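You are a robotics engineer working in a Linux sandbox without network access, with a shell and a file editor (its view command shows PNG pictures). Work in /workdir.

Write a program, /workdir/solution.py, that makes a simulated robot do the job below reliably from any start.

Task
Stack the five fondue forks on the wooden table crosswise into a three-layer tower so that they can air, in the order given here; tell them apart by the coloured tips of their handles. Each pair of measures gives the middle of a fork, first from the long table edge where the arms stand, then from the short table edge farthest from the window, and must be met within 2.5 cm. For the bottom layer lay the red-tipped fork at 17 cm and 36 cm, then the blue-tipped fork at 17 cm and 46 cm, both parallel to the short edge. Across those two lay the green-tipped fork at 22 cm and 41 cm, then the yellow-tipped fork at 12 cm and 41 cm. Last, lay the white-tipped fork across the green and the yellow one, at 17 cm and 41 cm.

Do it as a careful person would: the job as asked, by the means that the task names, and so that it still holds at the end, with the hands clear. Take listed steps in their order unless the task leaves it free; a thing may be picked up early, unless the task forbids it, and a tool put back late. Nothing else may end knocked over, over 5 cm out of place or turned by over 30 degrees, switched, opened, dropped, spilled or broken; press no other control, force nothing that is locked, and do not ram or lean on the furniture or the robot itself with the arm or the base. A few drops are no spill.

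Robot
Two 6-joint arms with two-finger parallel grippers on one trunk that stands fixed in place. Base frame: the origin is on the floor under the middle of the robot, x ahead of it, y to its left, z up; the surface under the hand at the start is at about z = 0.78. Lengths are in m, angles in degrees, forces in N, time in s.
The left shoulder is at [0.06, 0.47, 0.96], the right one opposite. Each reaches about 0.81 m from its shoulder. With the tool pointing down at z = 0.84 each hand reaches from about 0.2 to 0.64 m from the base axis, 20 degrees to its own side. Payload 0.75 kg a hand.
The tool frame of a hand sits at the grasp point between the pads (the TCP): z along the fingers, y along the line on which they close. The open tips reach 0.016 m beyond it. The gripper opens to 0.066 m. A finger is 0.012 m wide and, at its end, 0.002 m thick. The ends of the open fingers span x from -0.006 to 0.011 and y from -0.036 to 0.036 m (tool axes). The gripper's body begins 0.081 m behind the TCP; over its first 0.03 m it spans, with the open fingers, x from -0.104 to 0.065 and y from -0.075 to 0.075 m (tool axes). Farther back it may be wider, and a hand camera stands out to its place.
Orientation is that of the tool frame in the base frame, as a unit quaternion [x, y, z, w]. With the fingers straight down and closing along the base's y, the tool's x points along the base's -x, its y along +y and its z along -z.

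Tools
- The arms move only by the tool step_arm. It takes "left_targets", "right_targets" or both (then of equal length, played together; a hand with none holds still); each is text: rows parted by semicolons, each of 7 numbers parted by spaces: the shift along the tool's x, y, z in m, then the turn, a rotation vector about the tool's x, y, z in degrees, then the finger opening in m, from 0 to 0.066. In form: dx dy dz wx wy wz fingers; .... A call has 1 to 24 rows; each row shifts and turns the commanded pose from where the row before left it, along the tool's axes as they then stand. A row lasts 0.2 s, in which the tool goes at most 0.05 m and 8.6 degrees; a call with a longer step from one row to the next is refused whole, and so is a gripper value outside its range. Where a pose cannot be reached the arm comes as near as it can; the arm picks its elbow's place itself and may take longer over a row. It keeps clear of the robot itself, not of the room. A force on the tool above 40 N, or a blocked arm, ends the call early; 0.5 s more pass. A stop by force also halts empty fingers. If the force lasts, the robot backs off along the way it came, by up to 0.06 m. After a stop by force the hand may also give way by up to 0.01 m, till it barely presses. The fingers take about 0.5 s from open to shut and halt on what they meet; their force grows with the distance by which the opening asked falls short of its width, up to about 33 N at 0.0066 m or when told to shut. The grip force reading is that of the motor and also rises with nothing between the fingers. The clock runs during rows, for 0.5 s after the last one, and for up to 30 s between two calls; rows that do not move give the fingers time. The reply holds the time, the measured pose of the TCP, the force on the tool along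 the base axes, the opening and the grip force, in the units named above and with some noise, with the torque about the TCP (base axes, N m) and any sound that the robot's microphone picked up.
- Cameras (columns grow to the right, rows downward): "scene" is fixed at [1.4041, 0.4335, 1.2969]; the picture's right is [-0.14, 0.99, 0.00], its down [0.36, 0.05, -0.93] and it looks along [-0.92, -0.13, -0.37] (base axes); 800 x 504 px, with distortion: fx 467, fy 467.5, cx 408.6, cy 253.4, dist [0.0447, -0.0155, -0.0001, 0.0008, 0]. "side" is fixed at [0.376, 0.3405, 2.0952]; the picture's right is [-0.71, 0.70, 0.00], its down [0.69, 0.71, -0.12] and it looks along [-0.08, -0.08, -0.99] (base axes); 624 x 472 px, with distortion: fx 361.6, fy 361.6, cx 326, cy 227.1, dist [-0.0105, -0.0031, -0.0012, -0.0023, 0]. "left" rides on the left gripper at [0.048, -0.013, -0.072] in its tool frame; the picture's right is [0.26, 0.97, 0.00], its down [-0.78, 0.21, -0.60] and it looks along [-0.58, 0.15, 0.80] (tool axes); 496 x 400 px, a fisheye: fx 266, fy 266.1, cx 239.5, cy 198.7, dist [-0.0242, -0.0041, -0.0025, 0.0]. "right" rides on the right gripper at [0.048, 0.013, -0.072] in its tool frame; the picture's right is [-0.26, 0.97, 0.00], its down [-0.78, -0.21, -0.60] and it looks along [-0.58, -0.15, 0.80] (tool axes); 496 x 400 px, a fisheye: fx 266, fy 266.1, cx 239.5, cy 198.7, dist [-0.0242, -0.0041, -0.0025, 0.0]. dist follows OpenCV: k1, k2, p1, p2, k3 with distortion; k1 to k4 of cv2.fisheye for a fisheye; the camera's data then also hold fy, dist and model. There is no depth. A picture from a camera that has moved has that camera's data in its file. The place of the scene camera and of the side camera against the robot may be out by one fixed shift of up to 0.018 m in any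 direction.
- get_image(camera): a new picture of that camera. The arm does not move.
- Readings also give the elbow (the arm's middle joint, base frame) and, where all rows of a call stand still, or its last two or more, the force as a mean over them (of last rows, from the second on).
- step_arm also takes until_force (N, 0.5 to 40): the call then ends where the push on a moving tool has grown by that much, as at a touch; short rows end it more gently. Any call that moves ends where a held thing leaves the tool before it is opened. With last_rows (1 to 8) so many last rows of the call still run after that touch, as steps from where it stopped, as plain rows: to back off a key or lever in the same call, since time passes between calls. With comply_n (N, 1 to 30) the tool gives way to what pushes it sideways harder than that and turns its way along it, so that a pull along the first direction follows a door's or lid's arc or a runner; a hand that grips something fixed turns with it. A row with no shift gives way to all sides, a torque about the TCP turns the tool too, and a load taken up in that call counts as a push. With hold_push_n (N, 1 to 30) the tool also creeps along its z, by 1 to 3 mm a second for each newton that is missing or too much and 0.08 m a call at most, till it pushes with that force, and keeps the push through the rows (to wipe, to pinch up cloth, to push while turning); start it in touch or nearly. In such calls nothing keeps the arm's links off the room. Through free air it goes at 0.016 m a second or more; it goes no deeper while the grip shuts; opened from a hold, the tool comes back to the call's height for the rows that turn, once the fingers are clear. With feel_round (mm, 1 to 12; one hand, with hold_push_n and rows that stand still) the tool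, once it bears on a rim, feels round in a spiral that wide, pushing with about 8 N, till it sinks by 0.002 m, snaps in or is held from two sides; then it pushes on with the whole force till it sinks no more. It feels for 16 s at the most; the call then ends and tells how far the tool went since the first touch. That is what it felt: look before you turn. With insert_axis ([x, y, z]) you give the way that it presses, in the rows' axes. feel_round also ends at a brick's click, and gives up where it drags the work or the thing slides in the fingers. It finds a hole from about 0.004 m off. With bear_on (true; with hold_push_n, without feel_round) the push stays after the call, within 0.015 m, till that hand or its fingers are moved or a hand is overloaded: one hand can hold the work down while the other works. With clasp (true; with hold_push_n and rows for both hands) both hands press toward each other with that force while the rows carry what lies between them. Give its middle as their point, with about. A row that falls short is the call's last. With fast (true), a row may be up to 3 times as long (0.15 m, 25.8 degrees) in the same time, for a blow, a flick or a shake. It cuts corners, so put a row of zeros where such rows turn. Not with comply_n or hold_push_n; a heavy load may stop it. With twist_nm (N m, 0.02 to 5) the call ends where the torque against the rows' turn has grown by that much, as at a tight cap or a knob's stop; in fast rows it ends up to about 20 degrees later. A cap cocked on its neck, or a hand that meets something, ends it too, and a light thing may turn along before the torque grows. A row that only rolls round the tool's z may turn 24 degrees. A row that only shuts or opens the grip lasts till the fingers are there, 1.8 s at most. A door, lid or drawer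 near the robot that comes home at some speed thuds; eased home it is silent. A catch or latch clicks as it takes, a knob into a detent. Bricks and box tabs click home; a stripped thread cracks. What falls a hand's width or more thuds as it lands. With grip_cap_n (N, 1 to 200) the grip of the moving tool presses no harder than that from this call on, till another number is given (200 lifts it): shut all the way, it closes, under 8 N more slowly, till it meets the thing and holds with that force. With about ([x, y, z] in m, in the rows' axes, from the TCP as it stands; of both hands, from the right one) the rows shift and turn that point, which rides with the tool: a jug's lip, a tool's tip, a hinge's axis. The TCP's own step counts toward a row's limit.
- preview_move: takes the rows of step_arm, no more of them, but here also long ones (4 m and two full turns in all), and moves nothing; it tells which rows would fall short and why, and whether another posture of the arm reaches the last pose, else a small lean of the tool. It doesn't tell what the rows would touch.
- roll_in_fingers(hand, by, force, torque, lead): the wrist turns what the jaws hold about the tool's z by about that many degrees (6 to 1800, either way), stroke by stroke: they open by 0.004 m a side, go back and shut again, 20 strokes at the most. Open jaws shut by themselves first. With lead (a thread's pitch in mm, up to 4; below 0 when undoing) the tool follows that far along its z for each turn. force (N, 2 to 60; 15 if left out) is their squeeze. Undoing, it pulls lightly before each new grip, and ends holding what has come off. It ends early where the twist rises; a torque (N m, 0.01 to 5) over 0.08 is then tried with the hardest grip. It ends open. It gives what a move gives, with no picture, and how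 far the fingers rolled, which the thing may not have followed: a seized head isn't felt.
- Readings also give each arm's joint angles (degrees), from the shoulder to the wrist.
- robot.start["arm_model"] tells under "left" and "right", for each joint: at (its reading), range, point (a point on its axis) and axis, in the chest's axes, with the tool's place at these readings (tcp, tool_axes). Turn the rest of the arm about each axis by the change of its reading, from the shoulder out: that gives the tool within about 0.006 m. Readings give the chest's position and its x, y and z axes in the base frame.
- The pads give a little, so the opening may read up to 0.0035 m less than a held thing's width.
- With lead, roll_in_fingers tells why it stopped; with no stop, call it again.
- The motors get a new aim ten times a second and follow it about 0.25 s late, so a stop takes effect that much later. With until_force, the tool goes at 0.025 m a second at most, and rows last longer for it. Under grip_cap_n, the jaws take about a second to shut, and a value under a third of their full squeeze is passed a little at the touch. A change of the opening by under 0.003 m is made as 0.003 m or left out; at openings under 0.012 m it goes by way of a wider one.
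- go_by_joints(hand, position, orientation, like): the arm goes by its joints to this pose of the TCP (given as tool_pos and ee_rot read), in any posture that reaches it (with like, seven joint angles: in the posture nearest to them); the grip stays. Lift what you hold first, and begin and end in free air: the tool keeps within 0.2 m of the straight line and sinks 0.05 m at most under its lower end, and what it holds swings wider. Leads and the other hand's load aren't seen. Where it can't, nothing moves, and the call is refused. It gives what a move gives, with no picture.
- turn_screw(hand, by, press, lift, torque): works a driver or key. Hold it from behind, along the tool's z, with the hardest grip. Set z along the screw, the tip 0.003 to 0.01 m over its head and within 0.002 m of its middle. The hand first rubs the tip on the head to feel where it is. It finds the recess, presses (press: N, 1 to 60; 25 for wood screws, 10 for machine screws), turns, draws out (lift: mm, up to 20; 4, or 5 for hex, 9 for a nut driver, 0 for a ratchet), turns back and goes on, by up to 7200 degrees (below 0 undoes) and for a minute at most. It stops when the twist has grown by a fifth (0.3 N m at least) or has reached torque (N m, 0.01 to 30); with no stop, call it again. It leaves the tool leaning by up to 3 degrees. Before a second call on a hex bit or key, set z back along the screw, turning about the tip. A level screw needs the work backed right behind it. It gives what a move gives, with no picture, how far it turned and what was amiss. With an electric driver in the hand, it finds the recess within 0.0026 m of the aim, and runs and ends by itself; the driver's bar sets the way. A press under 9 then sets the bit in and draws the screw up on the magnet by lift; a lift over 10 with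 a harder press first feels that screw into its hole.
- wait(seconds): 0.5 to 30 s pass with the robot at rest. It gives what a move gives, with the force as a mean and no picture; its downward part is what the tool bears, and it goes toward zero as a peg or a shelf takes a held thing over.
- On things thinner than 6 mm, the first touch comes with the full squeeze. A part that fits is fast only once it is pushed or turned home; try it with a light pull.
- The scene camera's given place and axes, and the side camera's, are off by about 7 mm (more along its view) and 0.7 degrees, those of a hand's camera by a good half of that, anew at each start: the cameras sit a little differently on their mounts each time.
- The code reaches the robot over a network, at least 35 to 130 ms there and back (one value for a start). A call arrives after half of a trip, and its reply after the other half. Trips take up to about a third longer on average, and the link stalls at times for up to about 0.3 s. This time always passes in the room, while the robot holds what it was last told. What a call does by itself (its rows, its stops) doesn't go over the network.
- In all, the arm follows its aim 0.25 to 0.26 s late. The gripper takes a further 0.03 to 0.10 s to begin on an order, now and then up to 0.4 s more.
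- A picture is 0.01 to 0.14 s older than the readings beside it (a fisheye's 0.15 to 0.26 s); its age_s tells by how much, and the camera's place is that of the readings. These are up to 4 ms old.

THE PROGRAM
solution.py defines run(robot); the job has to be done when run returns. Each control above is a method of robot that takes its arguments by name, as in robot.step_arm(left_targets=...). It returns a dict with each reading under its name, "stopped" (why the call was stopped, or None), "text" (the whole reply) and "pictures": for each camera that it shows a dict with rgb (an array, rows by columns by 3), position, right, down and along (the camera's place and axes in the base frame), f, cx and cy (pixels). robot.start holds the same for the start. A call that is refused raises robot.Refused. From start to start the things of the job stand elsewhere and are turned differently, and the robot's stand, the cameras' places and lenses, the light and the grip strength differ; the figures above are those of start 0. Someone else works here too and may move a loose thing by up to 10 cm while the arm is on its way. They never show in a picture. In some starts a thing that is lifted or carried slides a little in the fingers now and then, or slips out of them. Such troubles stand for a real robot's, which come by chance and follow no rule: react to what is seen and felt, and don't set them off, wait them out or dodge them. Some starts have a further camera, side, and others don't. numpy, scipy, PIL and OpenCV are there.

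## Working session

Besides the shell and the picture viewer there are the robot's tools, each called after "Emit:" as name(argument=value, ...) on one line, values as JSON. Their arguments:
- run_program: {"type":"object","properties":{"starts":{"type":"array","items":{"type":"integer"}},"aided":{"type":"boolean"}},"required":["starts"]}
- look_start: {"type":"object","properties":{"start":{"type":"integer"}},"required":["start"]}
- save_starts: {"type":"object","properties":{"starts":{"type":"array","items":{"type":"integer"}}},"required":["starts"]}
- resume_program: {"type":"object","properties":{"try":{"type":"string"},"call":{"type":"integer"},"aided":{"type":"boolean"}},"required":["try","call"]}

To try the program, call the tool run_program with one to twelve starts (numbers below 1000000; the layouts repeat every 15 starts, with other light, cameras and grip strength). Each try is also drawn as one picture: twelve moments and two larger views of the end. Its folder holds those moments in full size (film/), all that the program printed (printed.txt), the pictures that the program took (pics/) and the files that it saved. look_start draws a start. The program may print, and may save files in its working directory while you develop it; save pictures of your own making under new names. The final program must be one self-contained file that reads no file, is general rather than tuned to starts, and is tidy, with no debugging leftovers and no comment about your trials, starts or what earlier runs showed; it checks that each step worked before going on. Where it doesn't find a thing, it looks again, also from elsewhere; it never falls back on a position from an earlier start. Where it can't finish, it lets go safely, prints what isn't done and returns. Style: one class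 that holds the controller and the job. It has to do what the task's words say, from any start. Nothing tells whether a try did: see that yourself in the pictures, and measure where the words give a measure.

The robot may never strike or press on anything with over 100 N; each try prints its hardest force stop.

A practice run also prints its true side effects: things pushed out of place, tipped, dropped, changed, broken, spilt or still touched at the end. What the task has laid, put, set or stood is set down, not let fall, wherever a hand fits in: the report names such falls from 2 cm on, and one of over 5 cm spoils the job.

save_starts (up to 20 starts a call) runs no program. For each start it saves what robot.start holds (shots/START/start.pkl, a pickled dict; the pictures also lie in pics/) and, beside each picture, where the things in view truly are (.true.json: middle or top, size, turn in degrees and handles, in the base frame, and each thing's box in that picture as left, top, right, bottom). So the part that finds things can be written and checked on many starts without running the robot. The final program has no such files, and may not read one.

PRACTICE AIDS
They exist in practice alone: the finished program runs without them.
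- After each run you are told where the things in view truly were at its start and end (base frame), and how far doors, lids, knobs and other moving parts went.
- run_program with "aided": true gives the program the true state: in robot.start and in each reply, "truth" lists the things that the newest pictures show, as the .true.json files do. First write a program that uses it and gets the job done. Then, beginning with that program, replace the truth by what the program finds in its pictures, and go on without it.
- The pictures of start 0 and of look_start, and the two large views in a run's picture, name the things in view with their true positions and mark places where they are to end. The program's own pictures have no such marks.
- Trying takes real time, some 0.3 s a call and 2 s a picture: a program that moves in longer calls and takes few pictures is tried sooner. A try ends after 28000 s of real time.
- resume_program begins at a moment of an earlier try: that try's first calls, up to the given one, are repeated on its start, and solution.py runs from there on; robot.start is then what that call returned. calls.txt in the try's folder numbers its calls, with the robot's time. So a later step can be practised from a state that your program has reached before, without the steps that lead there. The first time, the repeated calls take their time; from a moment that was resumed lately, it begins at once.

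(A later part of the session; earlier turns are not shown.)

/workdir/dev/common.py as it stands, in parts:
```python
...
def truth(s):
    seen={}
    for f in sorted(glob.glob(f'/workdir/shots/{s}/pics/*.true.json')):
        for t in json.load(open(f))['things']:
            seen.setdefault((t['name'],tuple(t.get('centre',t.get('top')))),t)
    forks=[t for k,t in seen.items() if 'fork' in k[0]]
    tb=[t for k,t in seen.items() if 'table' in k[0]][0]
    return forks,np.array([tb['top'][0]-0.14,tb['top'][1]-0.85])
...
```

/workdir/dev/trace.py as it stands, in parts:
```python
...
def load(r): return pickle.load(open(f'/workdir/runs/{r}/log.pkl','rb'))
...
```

```bash
cd /workdir/dev; sed -n 420,900p main.py; cat tail.py; ls; ls /workdir
```

```text
        self.surveys.append(view)
        self.adjust()
        return [len(rays) > 0 for rays in view.edges]

    def measure_table(self):
        """Measures the corner away from the window, which is on the robot's right."""
        self.travel("left", PARK["left"])
        for pose in ((0.37, -0.42, 1.0, 90, 0, 15), (0.40, -0.50, 1.05, 70, 0, 20), (0.42, -0.32, 1.05, 45, 0, 20)):
            if all(self.survey("right", pose, 0.2)):
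                break
        else:
            raise RuntimeError("the table's corner was not found")
        for hand, from_long, from_short, height, yaw, pitch in (
                ("right", 0.10, 0.06, 0.09, 90, 10), ("right", 0.13, 0.02, 0.08, 0, 0),
                ("right", 0.16, 0.30, 0.22, 90, 10), ("right", 0.09, 0.38, 0.08, 90, 0),
                ("left", 0.13, 0.70, 0.22, 0, 20), ("left", 0.09, 0.68, 0.08, 80, 0),
                ("left", 0.16, 0.56, 0.22, 80, 10), ("left", 0.09, 0.52, 0.08, 80, 0)):
            place = self.on_table(from_long, from_short, TABLE + height, yaw)
            self.survey(hand, [max(place.middle[0], 0.3), *place.middle[1:], place.yaw, 0, pitch], 0.05)
        for hand, edge in (("right", 0), ("right", 1), ("left", 0)):
            if sum(view.hand == hand and len(view.edges[edge]) > 0 for view in self.surveys) < 2:
                raise RuntimeError("the table's edges could not be measured")
        for view in sorted(self.surveys, key=lambda view: -view.eye[2]):
            self.note(view)

    # ------------------------------------------------------------------ finding forks

    def bars(self, view, z):
        """Points and directions where a brown bar of a handle's width lies at this height, the plainest first."""
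        reach = min(0.36, 2 * (view.eye[2] - z))
        span = np.arange(-reach, reach, 0.002)
        grid = np.dstack(np.meshgrid(view.eye[0] + span, view.eye[1] + span, z, indexing="ij"))
        tints = self.sample(view, grid)
        layers = cv2.GaussianBlur(np.dstack([self.brownness(tints), np.isfinite(tints[..., 0])]), (0, 0), 0.7)
        best, yaws = np.zeros((2, *grid.shape[:2]))
        for yaw in range(0, 180, 6):
            dx, dy, _ = self.along(yaw)
            line = np.zeros((17, 17), np.float32)
            line[tuple(np.rint(8 + np.outer([dx, dy], np.linspace(-7, 7, 29))).astype(int))] = 1
            total, shown = cv2.split(cv2.filter2D(layers, -1, line / line.sum()))
            mean = np.where(shown > 0.3, total / (shown + 1e-3), 1)
            flanks = [cv2.warpAffine(mean, np.float32([[1, 0, side * dx], [0, 1, -side * dy]]), mean.shape, borderValue=1)
                      for side in (5.5, -5.5)]
            score = np.where(shown > 0.9, mean - np.maximum(*flanks), 0)
            yaws[score > best], best = yaw, np.maximum(best, score)
        peaks = np.argwhere((best == ndimage.maximum_filter(best, 9)) & (best > 0.1))
        return [(grid[i, j], yaws[i, j]) for i, j in sorted(peaks, key=lambda peak: -best[tuple(peak)])[:30]]

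    def trace(self, view, point, yaw):
        """Fits a handle's two sides to a bar and follows it to its ends; None if it is no handle."""
        lengths, widths = np.arange(-130, 131) * 0.001, np.arange(-24, 25) * 0.0005
        core = abs(lengths) < 0.014
        run = np.flatnonzero(abs(lengths) < 0.025)
        for swing in (14, 4, 0):
            ahead, aside = self.along(yaw), self.along(yaw + 90)
            strip = self.sample(view, point + lengths[:, None, None] * ahead + widths[:, None] * aside)
            half = RADIUS * np.hypot(1, (point - view.eye) @ aside / (point - view.eye)[2])
            if swing < 14:
                brown = self.brownness(strip)
                ground = ndimage.median_filter(brown[:, abs(widths) > 0.009].mean(axis=1).clip(0), 31)
                relief = np.percentile(brown[:, abs(widths) < 0.004], 65, axis=1) - ground
                if np.median(relief[core]) < 0.08:
                    return None
                high = np.median(relief[(abs(lengths) < 0.04) & (relief > 0.06)])
                runs, _ = ndimage.label(ndimage.binary_closing(relief > high / 2, np.ones(5)))
                if not runs[core].any():
                    return None
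                run = np.flatnonzero(runs == np.bincount(runs[core])[1:].argmax() + 1)
                if not 30 <= len(run) <= 115:
                    return None
            if swing:
                sharp = np.linalg.norm(ndimage.gaussian_filter1d(strip[run, :, :3], 1, axis=1, order=1) * [1, 0.5, 0.3], axis=2)
                halfway = lengths[run].mean()
                turns, shifts = np.meshgrid(np.linspace(-swing, swing, 29), np.linspace(-0.004, 0.004, 25))
                lines = shifts[..., None] + np.radians(turns)[..., None] * (lengths[run] - halfway)
                rows = np.broadcast_to(np.arange(len(run)), lines.shape)
                sides = [ndimage.map_coordinates(np.nan_to_num(sharp), [rows, 24 + (lines + side) / 0.0005], order=1)
                         for side in (half, -half)]
                best = np.sqrt(sides).sum(axis=(0, 3)).argmax()
                point, yaw = point + halfway * ahead + shifts.flat[best] * aside, yaw + turns.flat[best]
        return SimpleNamespace(strip=strip, first=run[0], last=run[-1], yaw=yaw,
                               ends=point + lengths[run[[0, -1]], None] * ahead)

    @staticmethod
    def tip_colour(strip, end):
        """The colour of the tip that lies before this row of a handle's strip, and the doubt in it."""
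        def tint(first, last, columns=slice(20, 29)):
            return strip[max(end + first, 0):max(end + last, 1), columns].mean(axis=(0, 1))

        outside, inside, handle = tint(-8, -3), tint(3, 9), tint(16, 26)
        doubts = {colour: np.linalg.norm(((inside if colour == "red" else outside)[:2] - mean) / scatter)
                  for colour, (mean, scatter) in TINTS.items()}
        beside, beside_beyond = (np.fmax(tint(*rows, slice(0, 6)), tint(*rows, slice(-6, None)))
                                 for rows in ((-8, -3), (-30, -19)))
        rims = np.minimum(tint(-8, -3, slice(18, 21)), tint(-8, -3, slice(28, 31)))
        shaft_goes_on = tint(-30, -19)[1] > beside_beyond[1] + 0.08
        if shaft_goes_on or not (outside[2] > max(handle[2] + 0.6, beside[2] + 0.03) and rims[1] > 0.15):
            del doubts["white"]
        if not (inside[0] > handle[0] + 0.2 and np.isfinite(outside[0])):
            del doubts["red"]
        colour = min(doubts, key=lambda colour: np.nan_to_num(doubts[colour], nan=9))
        return colour, np.nan_to_num(doubts[colour], nan=9) if handle[0] > 0.08 else 9

    def handles(self, view, z=LYING):
        """The handles with a coloured tip in a view, the likeliest first."""
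        found, traced = [], []
        for point, yaw in self.bars(view, z):
            if any(np.linalg.norm(point - spine, axis=1).min() < 0.007 for spine in traced):
                continue
            bar = self.trace(view, point, yaw)
            if bar is None:
                continue
            traced.append(np.linspace(*bar.ends, 30))
            readings = []
            for strip, first, ends in ((bar.strip, bar.first, bar.ends),
                                       (bar.strip[::-1], len(bar.strip) - 1 - bar.last, bar.ends[::-1])):
                colour, doubt = self.tip_colour(strip, first)
                length = HANDLE_FRONT - (TIP_END if colour == "red" else HANDLE_BACK)
                rank = doubt + abs(np.linalg.norm(ends[1] - ends[0]) - length) / 0.03
                readings.append(SimpleNamespace(colour=colour, doubt=doubt, rank=rank, eye=view.eye, rays=ends - view.eye))
            handle = min(readings, key=lambda reading: (reading.doubt > 1, reading.colour == "white", reading.doubt))
            if handle.doubt < 1:
                found.append(handle)
        return sorted(found, key=lambda handle: handle.rank)

    def fork_at(self, handle, z):
        """Where a fork lies if its handle is at this height; None if the handle is too long for that."""
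        back, front = self.cast(handle.eye, handle.rays, z)
        yaw = self.bearing(front - back)
        ahead = self.along(yaw)
        slants = handle.rays @ ahead / np.linalg.norm(np.cross(handle.rays, ahead), axis=1)
        if handle.colour == "red":
            middle = back + (RADIUS * abs(slants[0]) - TIP_END) * ahead
        else:
            middle = back - (RADIUS * slants[0] + HANDLE_BACK) * ahead
        excess = (front - middle) @ ahead - RADIUS * abs(slants[1]) - HANDLE_FRONT
        return SimpleNamespace(middle=middle, yaw=yaw) if excess < 0.022 else None

    def note(self, view):
        """Takes the forks in a view into the record; gives their colours."""
        seen = set()
        for handle in self.handles(view):
            colour = handle.colour
            fork, known = self.fork_at(handle, self.level[colour]), self.forks.get(colour)
            if colour in seen or fork is None or min(fork.middle[:2] - self.table[:2]) < 0.01:
                continue
            if known is None or self.near(fork, known, 0.14, 181):
                self.forks[colour] = fork
                seen.add(colour)
        return seen

    def view_from(self, hand, pose):
        self.travel(hand, np.array(pose, float))
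        return self.note(self.look(hand))

    def search(self, colour):
        """Looks over the table for a fork, first around where it last was."""
        known = self.forks.pop(colour, None)
        last = (known or self.goal(colour)).middle
        outlooks = [(hand, [x, side * y, 0.98, yaw, 0, 15])
                    for hand, side in (("left", 1), ("right", -1))
                    for x, y, yaw in ((0.36, 0.04, 0), (0.36, 0.2, 0), (0.36, 0.36, 0),
                                      (0.42, 0.1, -70 * side), (0.46, 0.26, -70 * side), (0.5, 0.42, -70 * side))]
        for hand, pose in sorted(outlooks, key=lambda outlook: np.linalg.norm(outlook[1][:2] - last[:2])):
            if colour in self.view_from(hand, pose):
                return
        raise RuntimeError(f"the {colour}-tipped fork was not found")

    # ------------------------------------------------------------------ handling forks

    def backed(self, pose, distance):
        return np.r_[pose[:3] - self.turn(pose).apply([0, 0, distance]), pose[3:]]

    def grips(self, colour):
        """The places on a fork's handle that are clearest of the other forks, the usual one first."""
        fork = self.forks[colour]
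        gaps = {grip: min([0.018] + [self.gap(fork.middle + grip * self.along(fork.yaw), known)
                                     for other, known in self.forks.items() if other != colour])
                for grip in GRIPS}
        return [grip for grip in GRIPS if gaps[grip] == max(gaps.values())]

    def room(self, colour, pose):
        """How wide the fingers may open here without meeting another fork."""
        gaps = [self.gap(pose[:3], fork) for other, fork in self.forks.items()
                if other != colour and abs(np.sin(np.radians(fork.yaw - pose[3]))) < 0.9]
        return float(np.clip(min(gaps, default=1) - 0.003, 0.02, 0.034))

    def in_hand(self, hand, colour):
        """The held fork's middle and direction in the hand's axes, if its tip is in view."""
        pose = self.pose(hand)
        for handle in self.handles(self.look(hand), pose[2]):
            fork = self.fork_at(handle, pose[2])
            if handle.colour == colour and fork and self.gap(pose[:3], fork) < 0.008:
                return (pose[:3] - fork.middle) @ self.along(fork.yaw)
        return None

    def take(self, colour, route):
        """Picks a fork up; False if it is no longer where the route has it or the fingers miss it."""
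        hand, pick = route.hand, route.pick.copy()
        for distance in (0.1, 0.035):
            expected = self.forks[colour]
            outlook = self.backed(pick, distance)
            outlook[:3] += (GRIP - 0.005 - route.grip) * self.along(pick[3])
            if distance > 0.05:
                self.travel(hand, outlook)
            else:
                self.settle(hand, outlook, 0.004)
            if colour not in self.note(self.look(hand)):
                self.search(colour)
                return False
            fork = self.forks[colour]
            if not self.near(fork, expected, 0.02, 10):
                return False
            pick[:4] = *(fork.middle + route.grip * self.along(fork.yaw)), fork.yaw
        self.level[colour] = LYING
        self.fingers(hand, self.room(colour, pick))
        self.settle(hand, self.backed(pick, 0.02))
        if self.lower(hand, np.r_[pick[:2], LYING, pick[3:]]) > 0.016:
            return False
        self.fingers(hand, 0)
        if self.holds(hand):
            self.rise(hand, CARRY)
        if not self.holds(hand):
            self.fingers(hand, 0.02)
        return self.holds(hand)

    def release(self, hand, opening):
        self.fingers(hand, opening)
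        self.rise(hand, self.pose(hand)[2] + 0.035)

    def put(self, colour, route, target):
        """Carries the held fork to a place and sets it down there."""
        hand, place = route.hand, route.place.copy()
        self.forks[colour] = target
        across = self.aim(hand, place)
        across[2] = self.command[hand][2]
        self.drive(hand, across, step=0.025)
        if not self.holds(hand):
            raise InterruptedError("the fork left the fingers")
        grip = self.in_hand(hand, colour)
        if grip is not None:
            place[:3] = target.middle + grip * self.along(target.yaw)
        above = place + [0, 0, 0.018, 0, 0, 0]
        self.drive(hand, self.aim(hand, above), step=0.01)
        self.settle(hand, above)
        self.lower(hand, place)
        self.level[colour] = target.middle[2]
        self.release(hand, self.room(colour, place))

    def let_go(self):
        """Sets down what the hand still holds, where it is, and opens the fingers."""
        hand = self.hand
        if self.holds(hand):
            self.lower(hand, np.r_[self.pose(hand)[:2], LYING, self.pose(hand)[3:]])
        if self.opening[hand] == 0:
            self.release(hand, 0.024)

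    def recover(self, colour):
        """After a move was cut short, a fork that was in the fingers is expected under them."""
        if self.opening[self.hand] == 0:
            x, y, _, yaw, *_ = self.pose(self.hand)
            self.forks[colour] = SimpleNamespace(middle=[x, y, LYING] - GRIP * self.along(yaw), yaw=yaw)
        self.let_go()

    def free_place(self, colour, clear_of_tower):
        """A bare place to which a fork can be brought now, and from which it can go on to its goal."""
        fork, goal, grips = self.forks[colour], self.goal(colour), self.grips(colour)
        others = [known for other, known in self.forks.items() if other != colour]
        others += [self.goal(other) for other in ORDER] * clear_of_tower
        best = (np.inf, None, None)
        for from_long in (0.15, 0.19, 0.23, 0.27):
            for from_short in np.arange(0.12, 0.95, 0.02):
                place = self.on_table(from_long, from_short, LYING, STEPS[colour][2])
                spine = self.spine(place)
                if any(self.gap(spine, other) < 0.04 for other in others):
                    continue
                ground = spine[:, None] + np.outer([-0.015, 0, 0.015], self.along(place.yaw + 90)) - [0, 0, RADIUS]
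                bare = np.any([self.is_wood(self.sample(view, ground)) for view in self.surveys], axis=0)
                cost = 200 * (1 - bare.mean()) + 10 * np.linalg.norm(place.middle - fork.middle)
                for order, grip in enumerate(grips):
                    if cost + 4 * order < best[0]:
                        route = self.route(fork, place, grip)
                        total = cost + 4 * order + route.cost + min(self.route(place, goal).cost, 30)
                        if total < best[0]:
                            best = (total, route, place)
        if best[1] is None:
            raise RuntimeError(f"the {colour}-tipped fork is out of reach")
        return best[1:]

    # ------------------------------------------------------------------ the job

    def in_the_way(self, colour):
        """A later fork that has to make room first, the topmost."""
        spine = self.spine(self.goal(colour))
        for other in reversed(ORDER[self.laid + 1:]):
            if self.level[other] > LYING or self.gap(spine, self.forks[other]) < 0.015:
                return other
        return None

    def in_place(self, colour, seen):
        """Whether a laid fork is at its goal; it is looked at from near if the overview left a doubt."""
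        goal = self.goal(colour)
        if colour in seen and self.near(self.forks[colour], goal, 0.012, 5):
            return True
        route = self.route(goal, goal)
        if colour not in self.view_from(route.hand, self.backed(route.place, 0.1)):
            self.search(colour)
        return self.near(self.forks[colour], goal, 0.017, 9)

    def inspect(self):
        """Looks at the forks laid so far and counts back to the first that is not in its place."""
        if self.laid:
            from_long, from_short, height, yaw, *lean = OVERVIEW[self.hand]
            place = self.on_table(from_long, from_short, TABLE + height, yaw)
            seen = self.view_from(self.hand, [*place.middle, place.yaw, *lean])
            self.laid = next((index for index in range(self.laid) if not self.in_place(ORDER[index], seen)), self.laid)

    def advance(self):
        """Does one move towards the tower: lays the next fork, hands it over or clears its way."""
        for colour in ORDER:
            if colour not in self.forks:
                self.search(colour)
        due = ORDER[self.laid]
        colour = self.in_the_way(due) or due
        target = self.goal(colour)
        route = self.route(self.forks[colour], target, self.grips(colour)[0])
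        final = colour == due and route.cost < 15
        if not final:
            route, target = self.free_place(colour, clear_of_tower=colour != due)
        try:
            if not self.take(colour, route):
                return
            self.put(colour, route, target)
            self.laid += final
        except InterruptedError as stop:
            print(f"Stopped with the {colour}-tipped fork: {stop}")
            self.recover(colour)
        self.inspect()

    def withdraw(self):
        """Sets down whatever is still held and takes the hand away from the table."""
        try:
            self.let_go()
            self.travel(self.hand, PARK[self.hand])
        except (InterruptedError, self.robot.Refused) as reason:
            print(f"The hand could not be parked ({reason}).")

    def run(self):
        try:
            self.measure_table()
            for _ in range(30):
                self.advance()
                if self.laid == len(ORDER):
                    print("The tower stands.")
                    break
            else:
                raise RuntimeError("too many moves failed")
        except (RuntimeError, InterruptedError, self.robot.Refused) as reason:
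            print(f"Not done ({reason}); not laid: {', '.join(ORDER[self.laid:])}.")
        self.withdraw()


def run(robot):
    ForkTower(robot).run()


# ---- development only
import pickle as _pickle, time as _time
class _Proxy:
    def __init__(s, robot):
        s.r = robot; s.start = robot.start; s.Refused = robot.Refused; s.log = [('start', robot.start)]; s.stack = []
    def __getattr__(s, name):
        def call(**kw):
            r = getattr(s.r, name)(**kw)
            s.log.append((name, list(s.stack), kw, r)); return r
        return call
def _wrap(name):
    f = getattr(ForkTower, name)
    def g(self, *a, **k):
        px = self.robot; px.stack.append(name)
        px.log.append(('enter', list(px.stack), [x for x in a if isinstance(x, (str, float, int, np.ndarray, list, tuple))]))
        try:
            r = f(self, *a, **k)
            px.log.append(('leave', list(px.stack), None if name == 'look' else r, dict(table=np.array(self.table), offsets=dict(self.offsets), forks=dict(self.forks), laid=self.laid, pose={h: self.pose(h) for h in SHOULDER}, command=dict(self.command))))
            if name in ('put', 'fingers', 'take', 'in_hand', 'settle') and px.stack[1:2] != ['survey'] and not (name == 'settle' and 'take' in px.stack) and 'truth' in px.start and _EXTRA:
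                px.log.append(('truth', list(px.stack), px.r.get_image(camera=self.hand)['truth']))
            return r
        finally:
            px.stack.pop()
    setattr(ForkTower, name, g)
for _n in 'measure_table survey take put lower settle rise inspect search recover free_place in_hand note advance fingers drive release travel'.split(): _wrap(_n)
_EXTRA = True
def run(robot):
    px = _Proxy(robot)
    try:
        ForkTower(px).run()
    finally:
        _pickle.dump(px.log, open('log.pkl', 'wb'))
a1.py
a2.py
a3.py
a4.py
a5.py
a6.py
a7.py
a8.py
a9.py
aided1.py
bench.pkl
bench.py
cache
common.py
det.py
det2.py
dets.pkl
fing.pkl
fing.py
fing2.py
fing3.py
main.py
main_v1.py
main_v2.py
main_v3.py
mont.py
offline.py
pics.py
plot.py
posefit.py
replay.py
runs.txt
score.py
show.py
sites.pkl
slides.py
stats.pkl
stats.py
t1.py
t2.py
t3.py
t4.py
t5.py
t6.py
t7.py
tail.py
tips.pkl
trace.py
dev
pics
runs
shots
solution.py
start0
v
```

```bash
cd /workdir/dev; export OMP_NUM_THREADS=1; ls ../runs; ls ../runs/007* | head -40; cat slides.py; cat trace.py; cat score.py; cat common.py
```

```text
002_start0
003_start0
003_start3
003_start9
004_start0
004_start3
004_start5
004_start6
005_start0
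005_start3
005_start9
006_start0
006_start3
006_start9
007_start1
007_start10
007_start11
007_start12
007_start13
007_start14
007_start2
007_start4
007_start5
007_start6
007_start7
007_start8
../runs/007_start1:
calls.txt
film
film.png
log.pkl
pics
printed.txt
solution.py

../runs/007_start10:
calls.txt
film
film.png
log.pkl
pics
printed.txt
solution.py

../runs/007_start11:
calls.txt
film
film.png
log.pkl
pics
printed.txt
solution.py

../runs/007_start12:
calls.txt
film
film.png
log.pkl
pics
printed.txt
solution.py

../runs/007_start13:
calls.txt
film
film.png
from trace import *
import glob,os
for d in sorted(sum((glob.glob(f'/workdir/runs/{a}*') for a in sys.argv[1:]),[])):
    run=os.path.basename(d); L=load(run); o=[]; n=0; h='left'
    for e in L[1:]:
        if e[0]=='get_image': n+=1
        if e[0]=='step_arm': h=list(e[2])[0].split('_')[0]; r=e[3]
        if e[0]=='leave': pose=e[3]['pose'][h]
        if e[0]=='truth' and e[1][-1] in('take','in_hand') and r[h+'_opening']<0.015:
            F=[f for f in fk(e[2]) if f[2]>0.801]
            o.append(('| ' if e[1][-1]=='take' else '')+('%.0f/%d'%((F[0][2]-pose[2])*1000,F[0][4]) if F else '-')+('(%d)'%n if e[1][-1]=='in_hand' and (not F or F[0][2]-pose[2]<-0.008) else ''))
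    print(run,*o)
import pickle,sys,numpy as np
from types import SimpleNamespace as NS
np.set_printoptions(precision=3,suppress=True,linewidth=200)
def load(r): return pickle.load(open(f'/workdir/runs/{r}/log.pkl','rb'))
def fk(tr): return [(*t['centre'],t['yaw'],t['tilt']) for t in tr if 'fork' in t['name']]
def P(p): return '[%.3f %.3f %.4f %.0f %.1f %.1f]'%tuple(p)
if __name__=='__main__':
    L=load(sys.argv[1]); t0,t1=float(sys.argv[2]),float(sys.argv[3]); lev=int(sys.argv[4]) if len(sys.argv)>4 else 0
    t=0;hand='left';npic=0;tr=[]
    for e in L[1:]:
        if e[0]=='step_arm':
            t=e[3]['time_s']; hand=list(e[2])[0].split('_')[0]; r=e[3]
            if t0<=t<=t1 and r['stopped']: print('   STOP',t,r['stopped'])
        if e[0]=='get_image': npic+=1; tr=e[3].get('truth',[])
        if not t0<=t<=t1: continue
        if e[0]=='truth' and lev>=1: print('        truth',sorted(fk(e[2]),key=lambda f:np.hypot(f[0]-pose[0],f[1]-pose[1]))[:2])
        if e[0]=='enter' and e[1][-1] in('take','put','search','recover','inspect','free_place'): print('%.0f'%t,'>'.join(e[1][1:]),e[2])
        if e[0]=='leave':
            n=e[1][-1];d=e[3];pose=d['pose'][hand]
            if n=='drive' and lev>=2: print('      ',e[1][-2],hand[0],P(pose),'lag',((pose-d['command'][hand])[:3]*1000).round(0),'F',r[hand+'_ft_force'],r[hand+'_opening'])
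            if n in('settle','lower','rise','fingers') and lev==1: print('      ',n,hand[0],P(pose),e[2],r[hand+'_opening'])
            if n=='note': print('    pic',npic,hand[0],P(pose),{c:'%.3f %.3f %.0f'%(*d['forks'][c].middle[:2],d['forks'][c].yaw) for c in e[2]})
            if n in('take','in_hand'): print('    ',n,'->',e[2])
            if n=='free_place': print('    ->',e[2][0].hand,e[2][0].grip,round(e[2][0].cost,1),P(e[2][0].pick),P(e[2][0].place))
            if n=='measure_table': print('table',d['table'],{h:o.round(1) for h,o in d['offsets'].items()},{c:'%.3f %.3f %.0f'%(*f.middle[:2],f.yaw) for c,f in d['forks'].items()})
            if n=='inspect': print('    laid',d['laid'])
# summary of debug runs: events and final errors
from bench import *
import glob
np.set_printoptions(precision=1,suppress=True,linewidth=200)
for d in sorted(sum((glob.glob(f'/workdir/runs/{a}*') for a in sys.argv[1:]),[])):
    run=os.path.basename(d); L=load(run); last,c=initial(int(run.split('start')[1])); ev=[]; t=0; fmax=0; oor=0
    for e in L[1:]:
        if e[0] in('step_arm','wait'):
            t=e[3]['time_s']; h=list(e[2])[0].split('_')[0]
            if e[3]['stopped']: ev.append('STOP@%.0f'%t)
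            if 'out of reach' in e[3]['text']: ev.append('OOR@%.0f:%s'%(t,e[1][-2]))
            if h in('left','right') and 'travel' not in e[1] and e[3][h+'_ft_force'][2]>fmax: fmax=e[3][h+'_ft_force'][2]
        if e[0]=='truth': assign(last,e[2])
        if e[0]=='get_image': assign(last,e[3].get('truth'))
        if e[0]=='enter' and e[1][-1] in('search','free_place'): ev.append(e[1][-1][:4]+':'+e[2][0][0])
        if e[0]=='leave':
            n=e[1][-1]
            if n=='take': ev.append('T' if e[2] else 'miss@%.0f'%t)
            if n=='in_hand': ev.append('None' if e[2] is None else '%.0f'%(e[2]*1000))
            if n=='inspect': ev.append('L%d |'%e[3]['laid'])
            if n=='measure_table': tb=e[3]['table']
    G={k:c+v[:2] for k,v in M.STEPS.items()}
    print(run,'table',((tb[:2]-c)*1000).round(0),tb[2].round(1),'Fz',fmax,'err',*[((last[k]['centre'][:2]-G[k])*1000).round().astype(int) for k in COL]); print('    ',*ev)
import numpy as np, cv2, json, glob, pickle
from scipy.spatial.transform import Rotation as Rot
def camR(p): 
    M=np.array([p['right'],p['down'],p['along']],float).T
    u,_,vt=np.linalg.svd(M); return u@vt
def proj(p,P,R=None,t=None):
    R=camR(p) if R is None else R; t=np.array(p['position']) if t is None else t
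    X=(np.atleast_2d(P)-t)@R
    d=np.array(p['dist'])
    if p['model']=='fisheye':
        r=np.hypot(X[:,0],X[:,1]); th=np.arctan2(r,X[:,2]); t2=th*th
        td=th*(1+t2*(d[0]+t2*(d[1]+t2*(d[2]+t2*d[3]))))
        s=td/np.maximum(r,1e-9); x=X[:,0]*s;y=X[:,1]*s
    else:
        a=X[:,0]/X[:,2];b=X[:,1]/X[:,2];r2=a*a+b*b
        k=1+r2*(d[0]+r2*(d[1]+r2*d[4]))
        x=a*k+2*d[2]*a*b+d[3]*(r2+2*a*a); y=b*k+d[2]*(r2+2*b*b)+2*d[3]*a*b
    return np.c_[p['cx']+p['f']*x,p['cy']+p['fy']*y]
def truth(s):
    seen={}
    for f in sorted(glob.glob(f'/workdir/shots/{s}/pics/*.true.json')):
        for t in json.load(open(f))['things']:
            seen.setdefault((t['name'],tuple(t.get('centre',t.get('top')))),t)
    forks=[t for k,t in seen.items() if 'fork' in k[0]]
    tb=[t for k,t in seen.items() if 'table' in k[0]][0]
    return forks,np.array([tb['top'][0]-0.14,tb['top'][1]-0.85])
def start(s): return pickle.load(open(f'/workdir/shots/{s}/start.pkl','rb'))
def ortho(p,x0,x1,y0,y1,res,z=0.785,R=None,t=None):
    xs=np.arange(x1,x0,-res); ys=np.arange(y1,y0,-res)
    X,Y=np.meshgrid(xs,ys,indexing='ij')
    uv=proj(p,np.c_[X.ravel(),Y.ravel(),np.full(X.size,z)],R,t).reshape(*X.shape,2).astype(np.float32)
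    return cv2.remap(p['rgb'],uv[...,0],uv[...,1],cv2.INTER_CUBIC)
```

```bash
cd /workdir/dev; export OMP_NUM_THREADS=1; python score.py 007 2>&1 | cut -c1-220 | head -80
```

```text
007_start1 table [-3. -2.] -0.3 Fz 13.6 err [ 5 -1] [ 3 -3] [ 3 -2] [4 0] [ 4 -7]
     T -70 L1 | T -69 L2 | T -70 L3 | T -71 L4 | T -68 L5 |
007_start10 table [ 1. -0.] -0.1 Fz 23.1 err [4 0] [ 3 -1] [2 2] [0 2] [2 0]
     miss@39 T -69 L1 | T -66 L2 | T -70 L3 | T -69 L4 | T -70 L5 |
007_start11 table [-0. -2.] -0.0 Fz 20.2 err [ 4 -2] [ 7 -1] [3 4] [0 3] [5 1]
     sear:y T None L1 | T -68 L2 | T -69 L3 | STOP@238 L3 | T -68 L4 | T -66 L5 |
007_start12 table [-7. -3.] -0.3 Fz 17.1 err [ 3 -1] [1 1] [-2  2] [0 4] [ 3 -1]
     T None L1 | T -68 L2 | T -69 L3 | T -70 L4 | T -70 L5 |
007_start13 table [-0.  1.] -0.2 Fz 25.8 err [ 1 -4] [ 1 -2] [-4 -3] [1 3] [ 1 -2]
     T None L1 | T -68 L2 | T -69 L3 | STOP@188 L3 | miss@197 free:y T -67 L3 | T -70 L4 | T -69 L5 |
007_start14 table [-5. -1.] -0.1 Fz 19.6 err [ 2 -2] [-1 -4] [0 2] [-1  0] [ 2 -8]
     sear:y T -68 L1 | T -70 L2 | T -70 L3 | T -70 L4 | T -71 L5 |
007_start2 table [-2. -2.] 0.0 Fz 18.2 err [ 1 -3] [ 4 -2] [1 1] [1 2] [ 4 -3]
     sear:r miss@49 T None L1 | T -69 L2 | T -70 L3 | T -70 L4 | T -66 L5 |
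007_start4 table [1. 0.] -0.1 Fz 20.6 err [ 6 -3] [3 3] [ 1 -2] [ 1 -2] [2 5]
     T -69 L1 | T -67 L2 | T -71 L3 | T -70 L4 | T -71 L5 |
007_start5 table [ 2. -3.] 0.2 Fz 16.2 err [ 2 -4] [ 2 -4] [2 7] [-1  4] [ 1 -2]
     T None L1 | sear:b miss@92 T -67 L2 | T -70 L3 | T -69 L4 | T -69 L5 |
007_start6 table [-0. -2.] -0.0 Fz 21.7 err [ 4 -2] [5 1] [0 1] [2 2] [ 6 -3]
     sear:y T None L1 | T -68 L2 | sear:g miss@164 T -71 L3 | T -70 L4 | T -70 L5 |
007_start7 table [ 1. -2.] 0.2 Fz 26.6 err [ 3 -3] [  1 -28] [-1  3] [ 28 273] [  21 -170]
     miss@43 T -70 L1 | T -69 L2 | T -69 L3 | T -68 L4 | T -68 L1 | free:w T None L1 | free:y T None L1 | free:g
007_start8 table [-2. -1.] 0.0 Fz 23.9 err [ 0 -5] [ 0 -4] [-4  1] [-4 -1] [ 0 -7]
     T -68 L1 | T -69 L2 | T -70 L3 | T None L4 | T -69 L5 |
```

```bash
cd /workdir/dev; export OMP_NUM_THREADS=1; python slides.py 006 007; python trace.py 007_start11 228 250 2; cat ../runs/007_start11/printed.txt; grep -n "" ../runs/007_start11/calls.txt | awk 'NR<4' | cut -c1-200
```

```text
006_start0 | -2/1 -1/21 | -4/3 -4/4 | 1/3 3/1 | 2/3 1/2 | -1/2 -2/11
006_start3 | 1/2 3/2 | -4/3 -2/1 | -0/2 2/11 | -1/3 -1/2 | -2/3 -3/2 | -1/1 2/20
006_start9 | -0/2 2/15 | -1/3 3/1 | -1/2 2/16 | -0/2 2/1 | -0/2 3/8
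007_start1 | -4/2 -6/6 | -1/2 -7/11 | 1/1 2/1 | 2/2 -3/3 | -2/1 -6/20
007_start10 | -1/2 0/10 | -1/1 -1/1 | -1/3 0/8 | -1/3 2/1 | -1/2 0/3
007_start11 | -1/1 -3/24 | -0/2 4/9 | -1/2 0/10 | -4/6 -3/1 | -2/2 3/16
007_start12 | -1/1 -0/10 | -1/2 -4/3 | 1/2 -1/11 | 1/3 3/4 | -1/1 -6/4
007_start13 | -2/3 -2/8 | -3/3 -1/2 | -3/1 -2/8 | -10/13 -10/5(27) | -2/2 -2/1 | -1/3 -0/2
007_start14 | -4/9 -4/3 | -3/3 -5/1 | 0/3 1/2 | -0/2 -1/1 | -5/4 -7/9
007_start2 | -2/2 1/19 | -2/2 1/2 | -1/2 1/3 | 0/3 2/1 | -1/1 1/10
007_start4 | -1/11 -1/1 | 0/2 2/2 | 1/3 3/1 | 0/2 1/2 | -1/1 0/11
007_start5 | -1/1 -1/11 | -2/1 -2/1 | -1/2 -1/9 | -1/3 0/1 | -1/1 -2/3
007_start6 | 0/2 -6/17 | -0/2 2/1 | -0/2 -0/0 | -0/2 -0/1 | -4/13 -3/12
007_start7 | -2/2 -3/19 | -1/2 2/1 | -0/2 -0/3 | -1/2 0/1 | -3/2 -27/18(30) | 9/5 8/5 | 14/12 -1/5
007_start8 | -2/2 0/22 | -2/2 -1/2 | -2/3 -1/1 | -1/3 -2/3 | -2/2 -0/9
       lower r [0.623 -0.338 0.7955 89 -9.9 0.0] lag [1. 4. 1.] F [-16.9, -3.3, 3.1] 0.0338
       lower r [0.625 -0.338 0.7927 89 -10.5 -0.2] lag [3. 5. 5.] F [4.5, 1.4, 5.5] 0.0338
       lower r [0.625 -0.338 0.7895 89 -10.4 -0.2] lag [3. 5. 5.] F [-1.5, 0.3, 7.1] 0.0338
       lower r [0.625 -0.338 0.7894 89 -10.6 -0.2] lag [3. 4. 8.] F [14.4, 4.2, 11.9] 0.0342
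       lower r [0.625 -0.338 0.7894 89 -10.6 -0.2] lag [3. 4. 3.] F [7.0, 2.8, 7.2] 0.0338
       fingers r [0.625 -0.338 0.7885 89 -10.5 0.0] lag [2. 4. 2.] F [4.1, 1.9, 3.7] 0.0101
        truth [(0.624, -0.265, 0.786, 90.0, 12), (0.474, -0.092, 0.785, 0.0, 0)]
   STOP 237.6 stopped in row 6 (right hand): the held thing left the tool; the commanded pose is now the measured one
238 recover ['yellow']
       fingers r [0.617 -0.341 0.8140 90 -7.6 0.7] lag [1. 1. 1.] F [3.0, 0.4, 0.3] 0.0241
        truth [(0.617, -0.268, 0.785, 89.0, 0), (0.474, -0.092, 0.785, 0.0, 0)]
       rise r [0.610 -0.343 0.8312 90 -5.8 1.2] lag [ -6.  -0. -17.] F [1.4, 0.3, -8.2] 0.0241
       rise r [0.612 -0.342 0.8477 89 -5.8 1.3] lag [ -5.   1. -18.] F [-1.0, -0.2, -8.8] 0.0241
242 inspect []
       travel r [0.376 -0.116 0.9095 90 11.0 2.3] lag [ -3.  -2. -10.] F [-3.0, -3.4, -6.7] 0.0659
    pic 25 r [0.376 -0.116 0.9095 90 11.0 2.3] {'blue': '0.476 0.010 1', 'green': '0.525 -0.039 90', 'red': '0.470 -0.091 1'}
    laid 3
245 take ['yellow']
       travel r [0.604 -0.345 0.8887 89 -8.6 -1.0] lag [-0.  3.  6.] F [-18.5, -4.9, 0.2] 0.0659
    pic 26 r [0.604 -0.345 0.8887 89 -8.6 -1.0] {'yellow': '0.620 -0.270 89'}
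Stopped with the yellow-tipped fork: stopped in row 6 (right hand): the held thing left the tool; the commanded pose is now the measured one
The tower stands.
1:1 2.9 s step_arm
2:2 4.1 s step_arm
3:3 7.7 s step_arm
```

View /workdir/runs/007_start13/film.png

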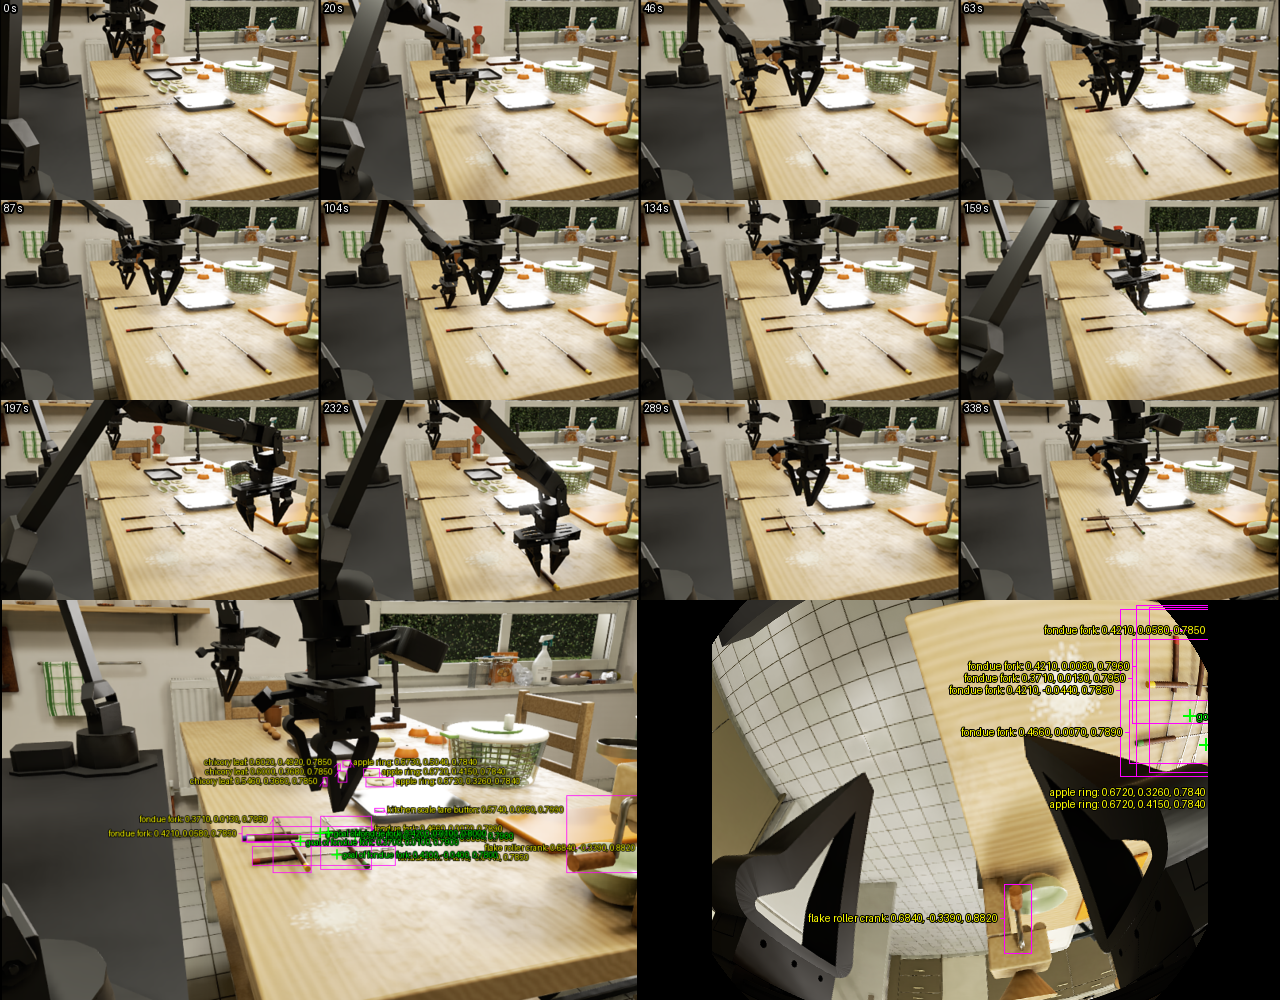

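```bash
cd /workdir/dev; export OMP_NUM_THREADS=1; python trace.py 007_start13 172 215 2 | cut -c1-200; python - <<'E'
from common import *
import glob,json
for s in range(15):
    f,c=truth(s)
    seen={}
    for fn in sorted(glob.glob(f'/workdir/shots/{s}/pics/*.true.json')):
        for t in json.load(open(fn))['things']:
            if 'fork' not in t['name'] and 'table' not in t['name']:
                p=np.array(t.get('centre',t.get('top')))
                seen[t['name']+str(p.round(2))]=(t['name'][:14],(p[:2]-c).round(2).tolist(),round(p[2],2),t.get('size'))
    print(s,[( (np.array(t['centre'][:2])-c).round(2).tolist(),t['yaw']) for t in f])
    if s in(13,0,7): print('    ',list(seen.values()))
E
```

```text
       fingers r [0.470 -0.062 0.8001 90 -7.5 -3.3] lag [-2.  3. -7.] F [-6.9, -7.2, -3.5] 0.0338
        truth [(0.421, -0.044, 0.785, -2.0, 0), (0.466, 0.007, 0.789, 90.0, 0)]
       rise r [0.468 -0.064 0.8222 90 -6.7 -2.5] lag [ -4.   1. -20.] F [0.2, -1.4, -8.3] 0.0338
       rise r [0.469 -0.063 0.8353 90 -6.7 -2.5] lag [ -4.   2. -19.] F [-0.8, -0.9, -8.5] 0.0338
        truth [(0.421, -0.044, 0.785, -2.0, 0), (0.466, 0.007, 0.789, 90.0, 0)]
176 inspect []
       rise r [0.469 -0.063 0.8503 90 -6.6 -2.5] lag [ -3.   2. -19.] F [-0.4, 0.2, -8.1] 0.0338
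       travel r [0.332 -0.060 0.9072 90 11.0 0.9] lag [ 2.  4. -9.] F [15.1, 20.2, -1.8] 0.0658
    pic 21 r [0.332 -0.060 0.9072 90 11.0 0.9] {'blue': '0.422 0.064 -2', 'red': '0.420 -0.040 -2', 'green': '0.470 0.008 90'}
    laid 3
179 take ['yellow']
       travel r [0.587 -0.325 0.8833 89 -4.0 -0.9] lag [2. 6. 2.] F [-18.7, -4.6, 0.3] 0.0658
    pic 22 r [0.587 -0.325 0.8833 89 -4.0 -0.9] {'yellow': '0.590 -0.247 90'}
       settle r [0.592 -0.319 0.8371 89 -3.4 -0.3] lag [ 5.  8. 19.] F [-16.9, -3.5, 14.8] 0.0644
       settle r [0.592 -0.318 0.8360 89 -3.6 -0.3] lag [ 8. 12. 35.] F [-21.1, -4.5, 25.8] 0.0633
   STOP 188.2 stopped in row 4 (right hand): the force on the tool passed its limit at 40 N (the readings are from after the stop); the commanded pose is now the measured one
188 recover ['yellow']
188 inspect []
       rise r [0.589 -0.317 0.8381 90 -2.7 -0.0] lag [ 0.  4. -8.] F [-5.7, -1.9, -7.2] 0.0658
       rise r [0.588 -0.318 0.8439 90 -2.2 0.1] lag [ -1.   3. -14.] F [-0.2, 1.0, -8.9] 0.0658
       travel r [0.327 -0.065 0.9240 90 11.2 0.2] lag [-1. -1.  7.] F [-13.1, -17.5, -3.0] 0.0658
    pic 23 r [0.327 -0.065 0.9240 90 11.2 0.2] {'blue': '0.422 0.063 -2', 'red': '0.420 -0.041 -2', 'green': '0.470 0.008 90'}
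    laid 3
194 take ['yellow']
       travel r [0.590 -0.324 0.8907 91 -4.8 0.1] lag [3. 4. 9.] F [-23.2, -5.5, -1.3] 0.0658
    pic 24 r [0.590 -0.324 0.8907 91 -4.8 0.1] {'yellow': '0.658 -0.223 96'}
     take -> False
        truth [(0.65, -0.227, 0.785, 96.0, 0), (0.421, -0.044, 0.785, -2.0, 0)]
197 free_place ['yellow']
    -> right -0.07 25.0 [0.665 -0.292 0.7850 96 -20.0 -2.0] [0.480 -0.350 0.7850 90 0.0 -2.0]
197 take ['yellow']
       travel r [0.632 -0.308 0.8709 96 -19.1 -1.5] lag [ 3.  1. -5.] F [20.9, 6.4, -0.4] 0.0658
    pic 25 r [0.632 -0.308 0.8709 96 -19.1 -1.5] {'yellow': '0.657 -0.224 96'}
       settle r [0.654 -0.301 0.8340 96 -21.2 -1.8] lag [ 3.  1. 11.] F [-17.0, -5.8, 2.0] 0.0658
       settle r [0.653 -0.301 0.8183 96 -20.0 -2.0] lag [ 3.  1. 12.] F [-20.2, -6.1, 3.1] 0.0658
    pic 26 r [0.653 -0.301 0.8183 96 -20.0 -2.0] {'yellow': '0.659 -0.224 95'}
       fingers r [0.654 -0.300 0.8190 96 -20.1 -2.1] lag [ 4.  2. 13.] F [-21.9, -7.3, 2.5] 0.0338
        truth [(0.65, -0.227, 0.785, 96.0, 0), (0.421, -0.044, 0.785, -2.0, 0)]
       settle r [0.660 -0.296 0.8047 96 -19.8 -2.0] lag [ 5.  1. 13.] F [-23.4, -8.5, 2.9] 0.0338
       lower r [0.667 -0.293 0.7949 95 -19.8 -2.2] lag [ 6.  1. 14.] F [-24.5, -8.7, 3.8] 0.0338
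       lower r [0.667 -0.293 0.7949 95 -19.9 -2.1] lag [ 6.  1. 20.] F [-21.6, -6.7, 9.7] 0.034
       lower r [0.669 -0.293 0.7950 96 -20.2 -2.1] lag [ 8.  1. 26.] F [-26.0, -8.8, 13.7] 0.0345
       lower r [0.668 -0.293 0.7949 95 -20.1 -2.1] lag [ 7.  1. 12.] F [-1.9, -1.6, 2.5] 0.0336
0 [([0.14, 0.61], 0.0), ([0.1, 0.66], 0.0), ([0.18, 0.2], 90.0), ([0.3, 0.14], 90.0), ([0.11, 0.82], 0.0)]
     [('kitchen scale ', [0.32, 0.49], np.float64(0.8), None), ('chicory leaf', [0.3, 0.77], np.float64(0.78), [0.108, 0.04, 0.011]), ('flake roller c', [0.43, 0.06], np.float64(0.88), None), ('chicory leaf', [0.35, 0.77], np.float64(0.78), [0.108, 0.04, 0.011]), ('kitchen scale', [0.41, 0.55], np.float64(0.79), [0.17, 0.22, 0.018]), ('chicory leaf', [0.29, 0.89], np.float64(0.78), [0.108, 0.04, 0.011]), ('apple ring', [0.42, 0.73], np.float64(0.78), [0.068, 0.065, 0.008])]
1 [([0.13, 0.57], 0.0), ([0.11, 0.67], 0.0), ([0.18, 0.11], 90.0), ([0.31, 0.15], 90.0), ([0.14, 0.72], 0.0)]
2 [([0.1, 0.63], 0.0), ([0.16, 0.66], 0.0), ([0.18, 0.1], 90.0), ([0.26, 0.09], 90.0), ([0.14, 0.77], 0.0)]
3 [([0.13, 0.62], 0.0), ([0.14, 0.71], 0.0), ([0.22, 0.17], 90.0), ([0.28, 0.15], 90.0), ([0.1, 0.76], 0.0)]
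4 [([0.09, 0.54], 0.0), ([0.1, 0.67], 0.0), ([0.13, 0.19], 90.0), ([0.21, 0.16], 90.0), ([0.13, 0.71], 0.0)]
5 [([0.1, 0.66], 0.0), ([0.11, 0.7], 0.0), ([0.13, 0.09], 90.0), ([0.17, 0.12], 90.0), ([0.14, 0.83], 0.0)]
6 [([0.14, 0.64], 0.0), ([0.13, 0.67], 0.0), ([0.17, 0.19], 90.0), ([0.3, 0.18], 90.0), ([0.12, 0.81], 0.0)]
7 [([0.11, 0.63], 0.0), ([0.14, 0.72], 0.0), ([0.16, 0.09], 90.0), ([0.22, 0.1], 90.0), ([0.09, 0.77], 0.0)]
     [('kitchen scale ', [0.32, 0.49], np.float64(0.8), None), ('chicory leaf', [0.3, 0.77], np.float64(0.78), [0.108, 0.04, 0.011]), ('kitchen scale', [0.41, 0.55], np.float64(0.79), [0.17, 0.22, 0.018]), ('chicory leaf', [0.35, 0.77], np.float64(0.78), [0.108, 0.04, 0.011]), ('flake roller c', [0.43, 0.06], np.float64(0.88), None), ('apple ring', [0.42, 0.73], np.float64(0.78), [0.068, 0.065, 0.008]), ('chicory leaf', [0.29, 0.89], np.float64(0.78), [0.108, 0.04, 0.011])]
8 [([0.08, 0.56], 0.0), ([0.1, 0.67], 0.0), ([0.29, 0.13], 90.0), ([0.31, 0.1], 90.0), ([0.09, 0.76], 0.0)]
9 [([0.11, 0.59], 0.0), ([0.13, 0.66], 0.0), ([0.2, 0.13], 90.0), ([0.25, 0.18], 90.0), ([0.14, 0.71], 0.0)]
10 [([0.14, 0.62], 0.0), ([0.17, 0.64], 0.0), ([0.21, 0.11], 90.0), ([0.3, 0.11], 90.0), ([0.17, 0.68], 0.0)]
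11 [([0.09, 0.57], 0.0), ([0.14, 0.7], 0.0), ([0.17, 0.14], 90.0), ([0.32, 0.19], 90.0), ([0.11, 0.77], 0.0)]
12 [([0.16, 0.58], 0.0), ([0.1, 0.67], 0.0), ([0.26, 0.13], 90.0), ([0.31, 0.1], 90.0), ([0.09, 0.75], 0.0)]
13 [([0.1, 0.55], 0.0), ([0.16, 0.58], 0.0), ([0.14, 0.21], 90.0), ([0.34, 0.15], 90.0), ([0.1, 0.72], 0.0)]
     [('kitchen scale ', [0.32, 0.5], np.float64(0.8), None), ('chicory leaf', [0.3, 0.77], np.float64(0.78), [0.108, 0.04, 0.011]), ('kitchen scale', [0.41, 0.55], np.float64(0.79), [0.17, 0.22, 0.018]), ('chicory leaf', [0.35, 0.77], np.float64(0.78), [0.108, 0.04, 0.011]), ('apple ring', [0.42, 0.73], np.float64(0.78), [0.068, 0.065, 0.008]), ('chicory leaf', [0.29, 0.89], np.float64(0.78), [0.108, 0.04, 0.011]), ('apple ring', [0.42, 0.82], np.float64(0.78), [0.068, 0.065, 0.008]), ('chicory leaf', [0.35, 0.89], np.float64(0.78), [0.108, 0.04, 0.011])]
14 [([0.16, 0.53], 0.0), ([0.11, 0.66], 0.0), ([0.19, 0.1], 90.0), ([0.27, 0.19], 90.0), ([0.09, 0.7], 0.0)]
```

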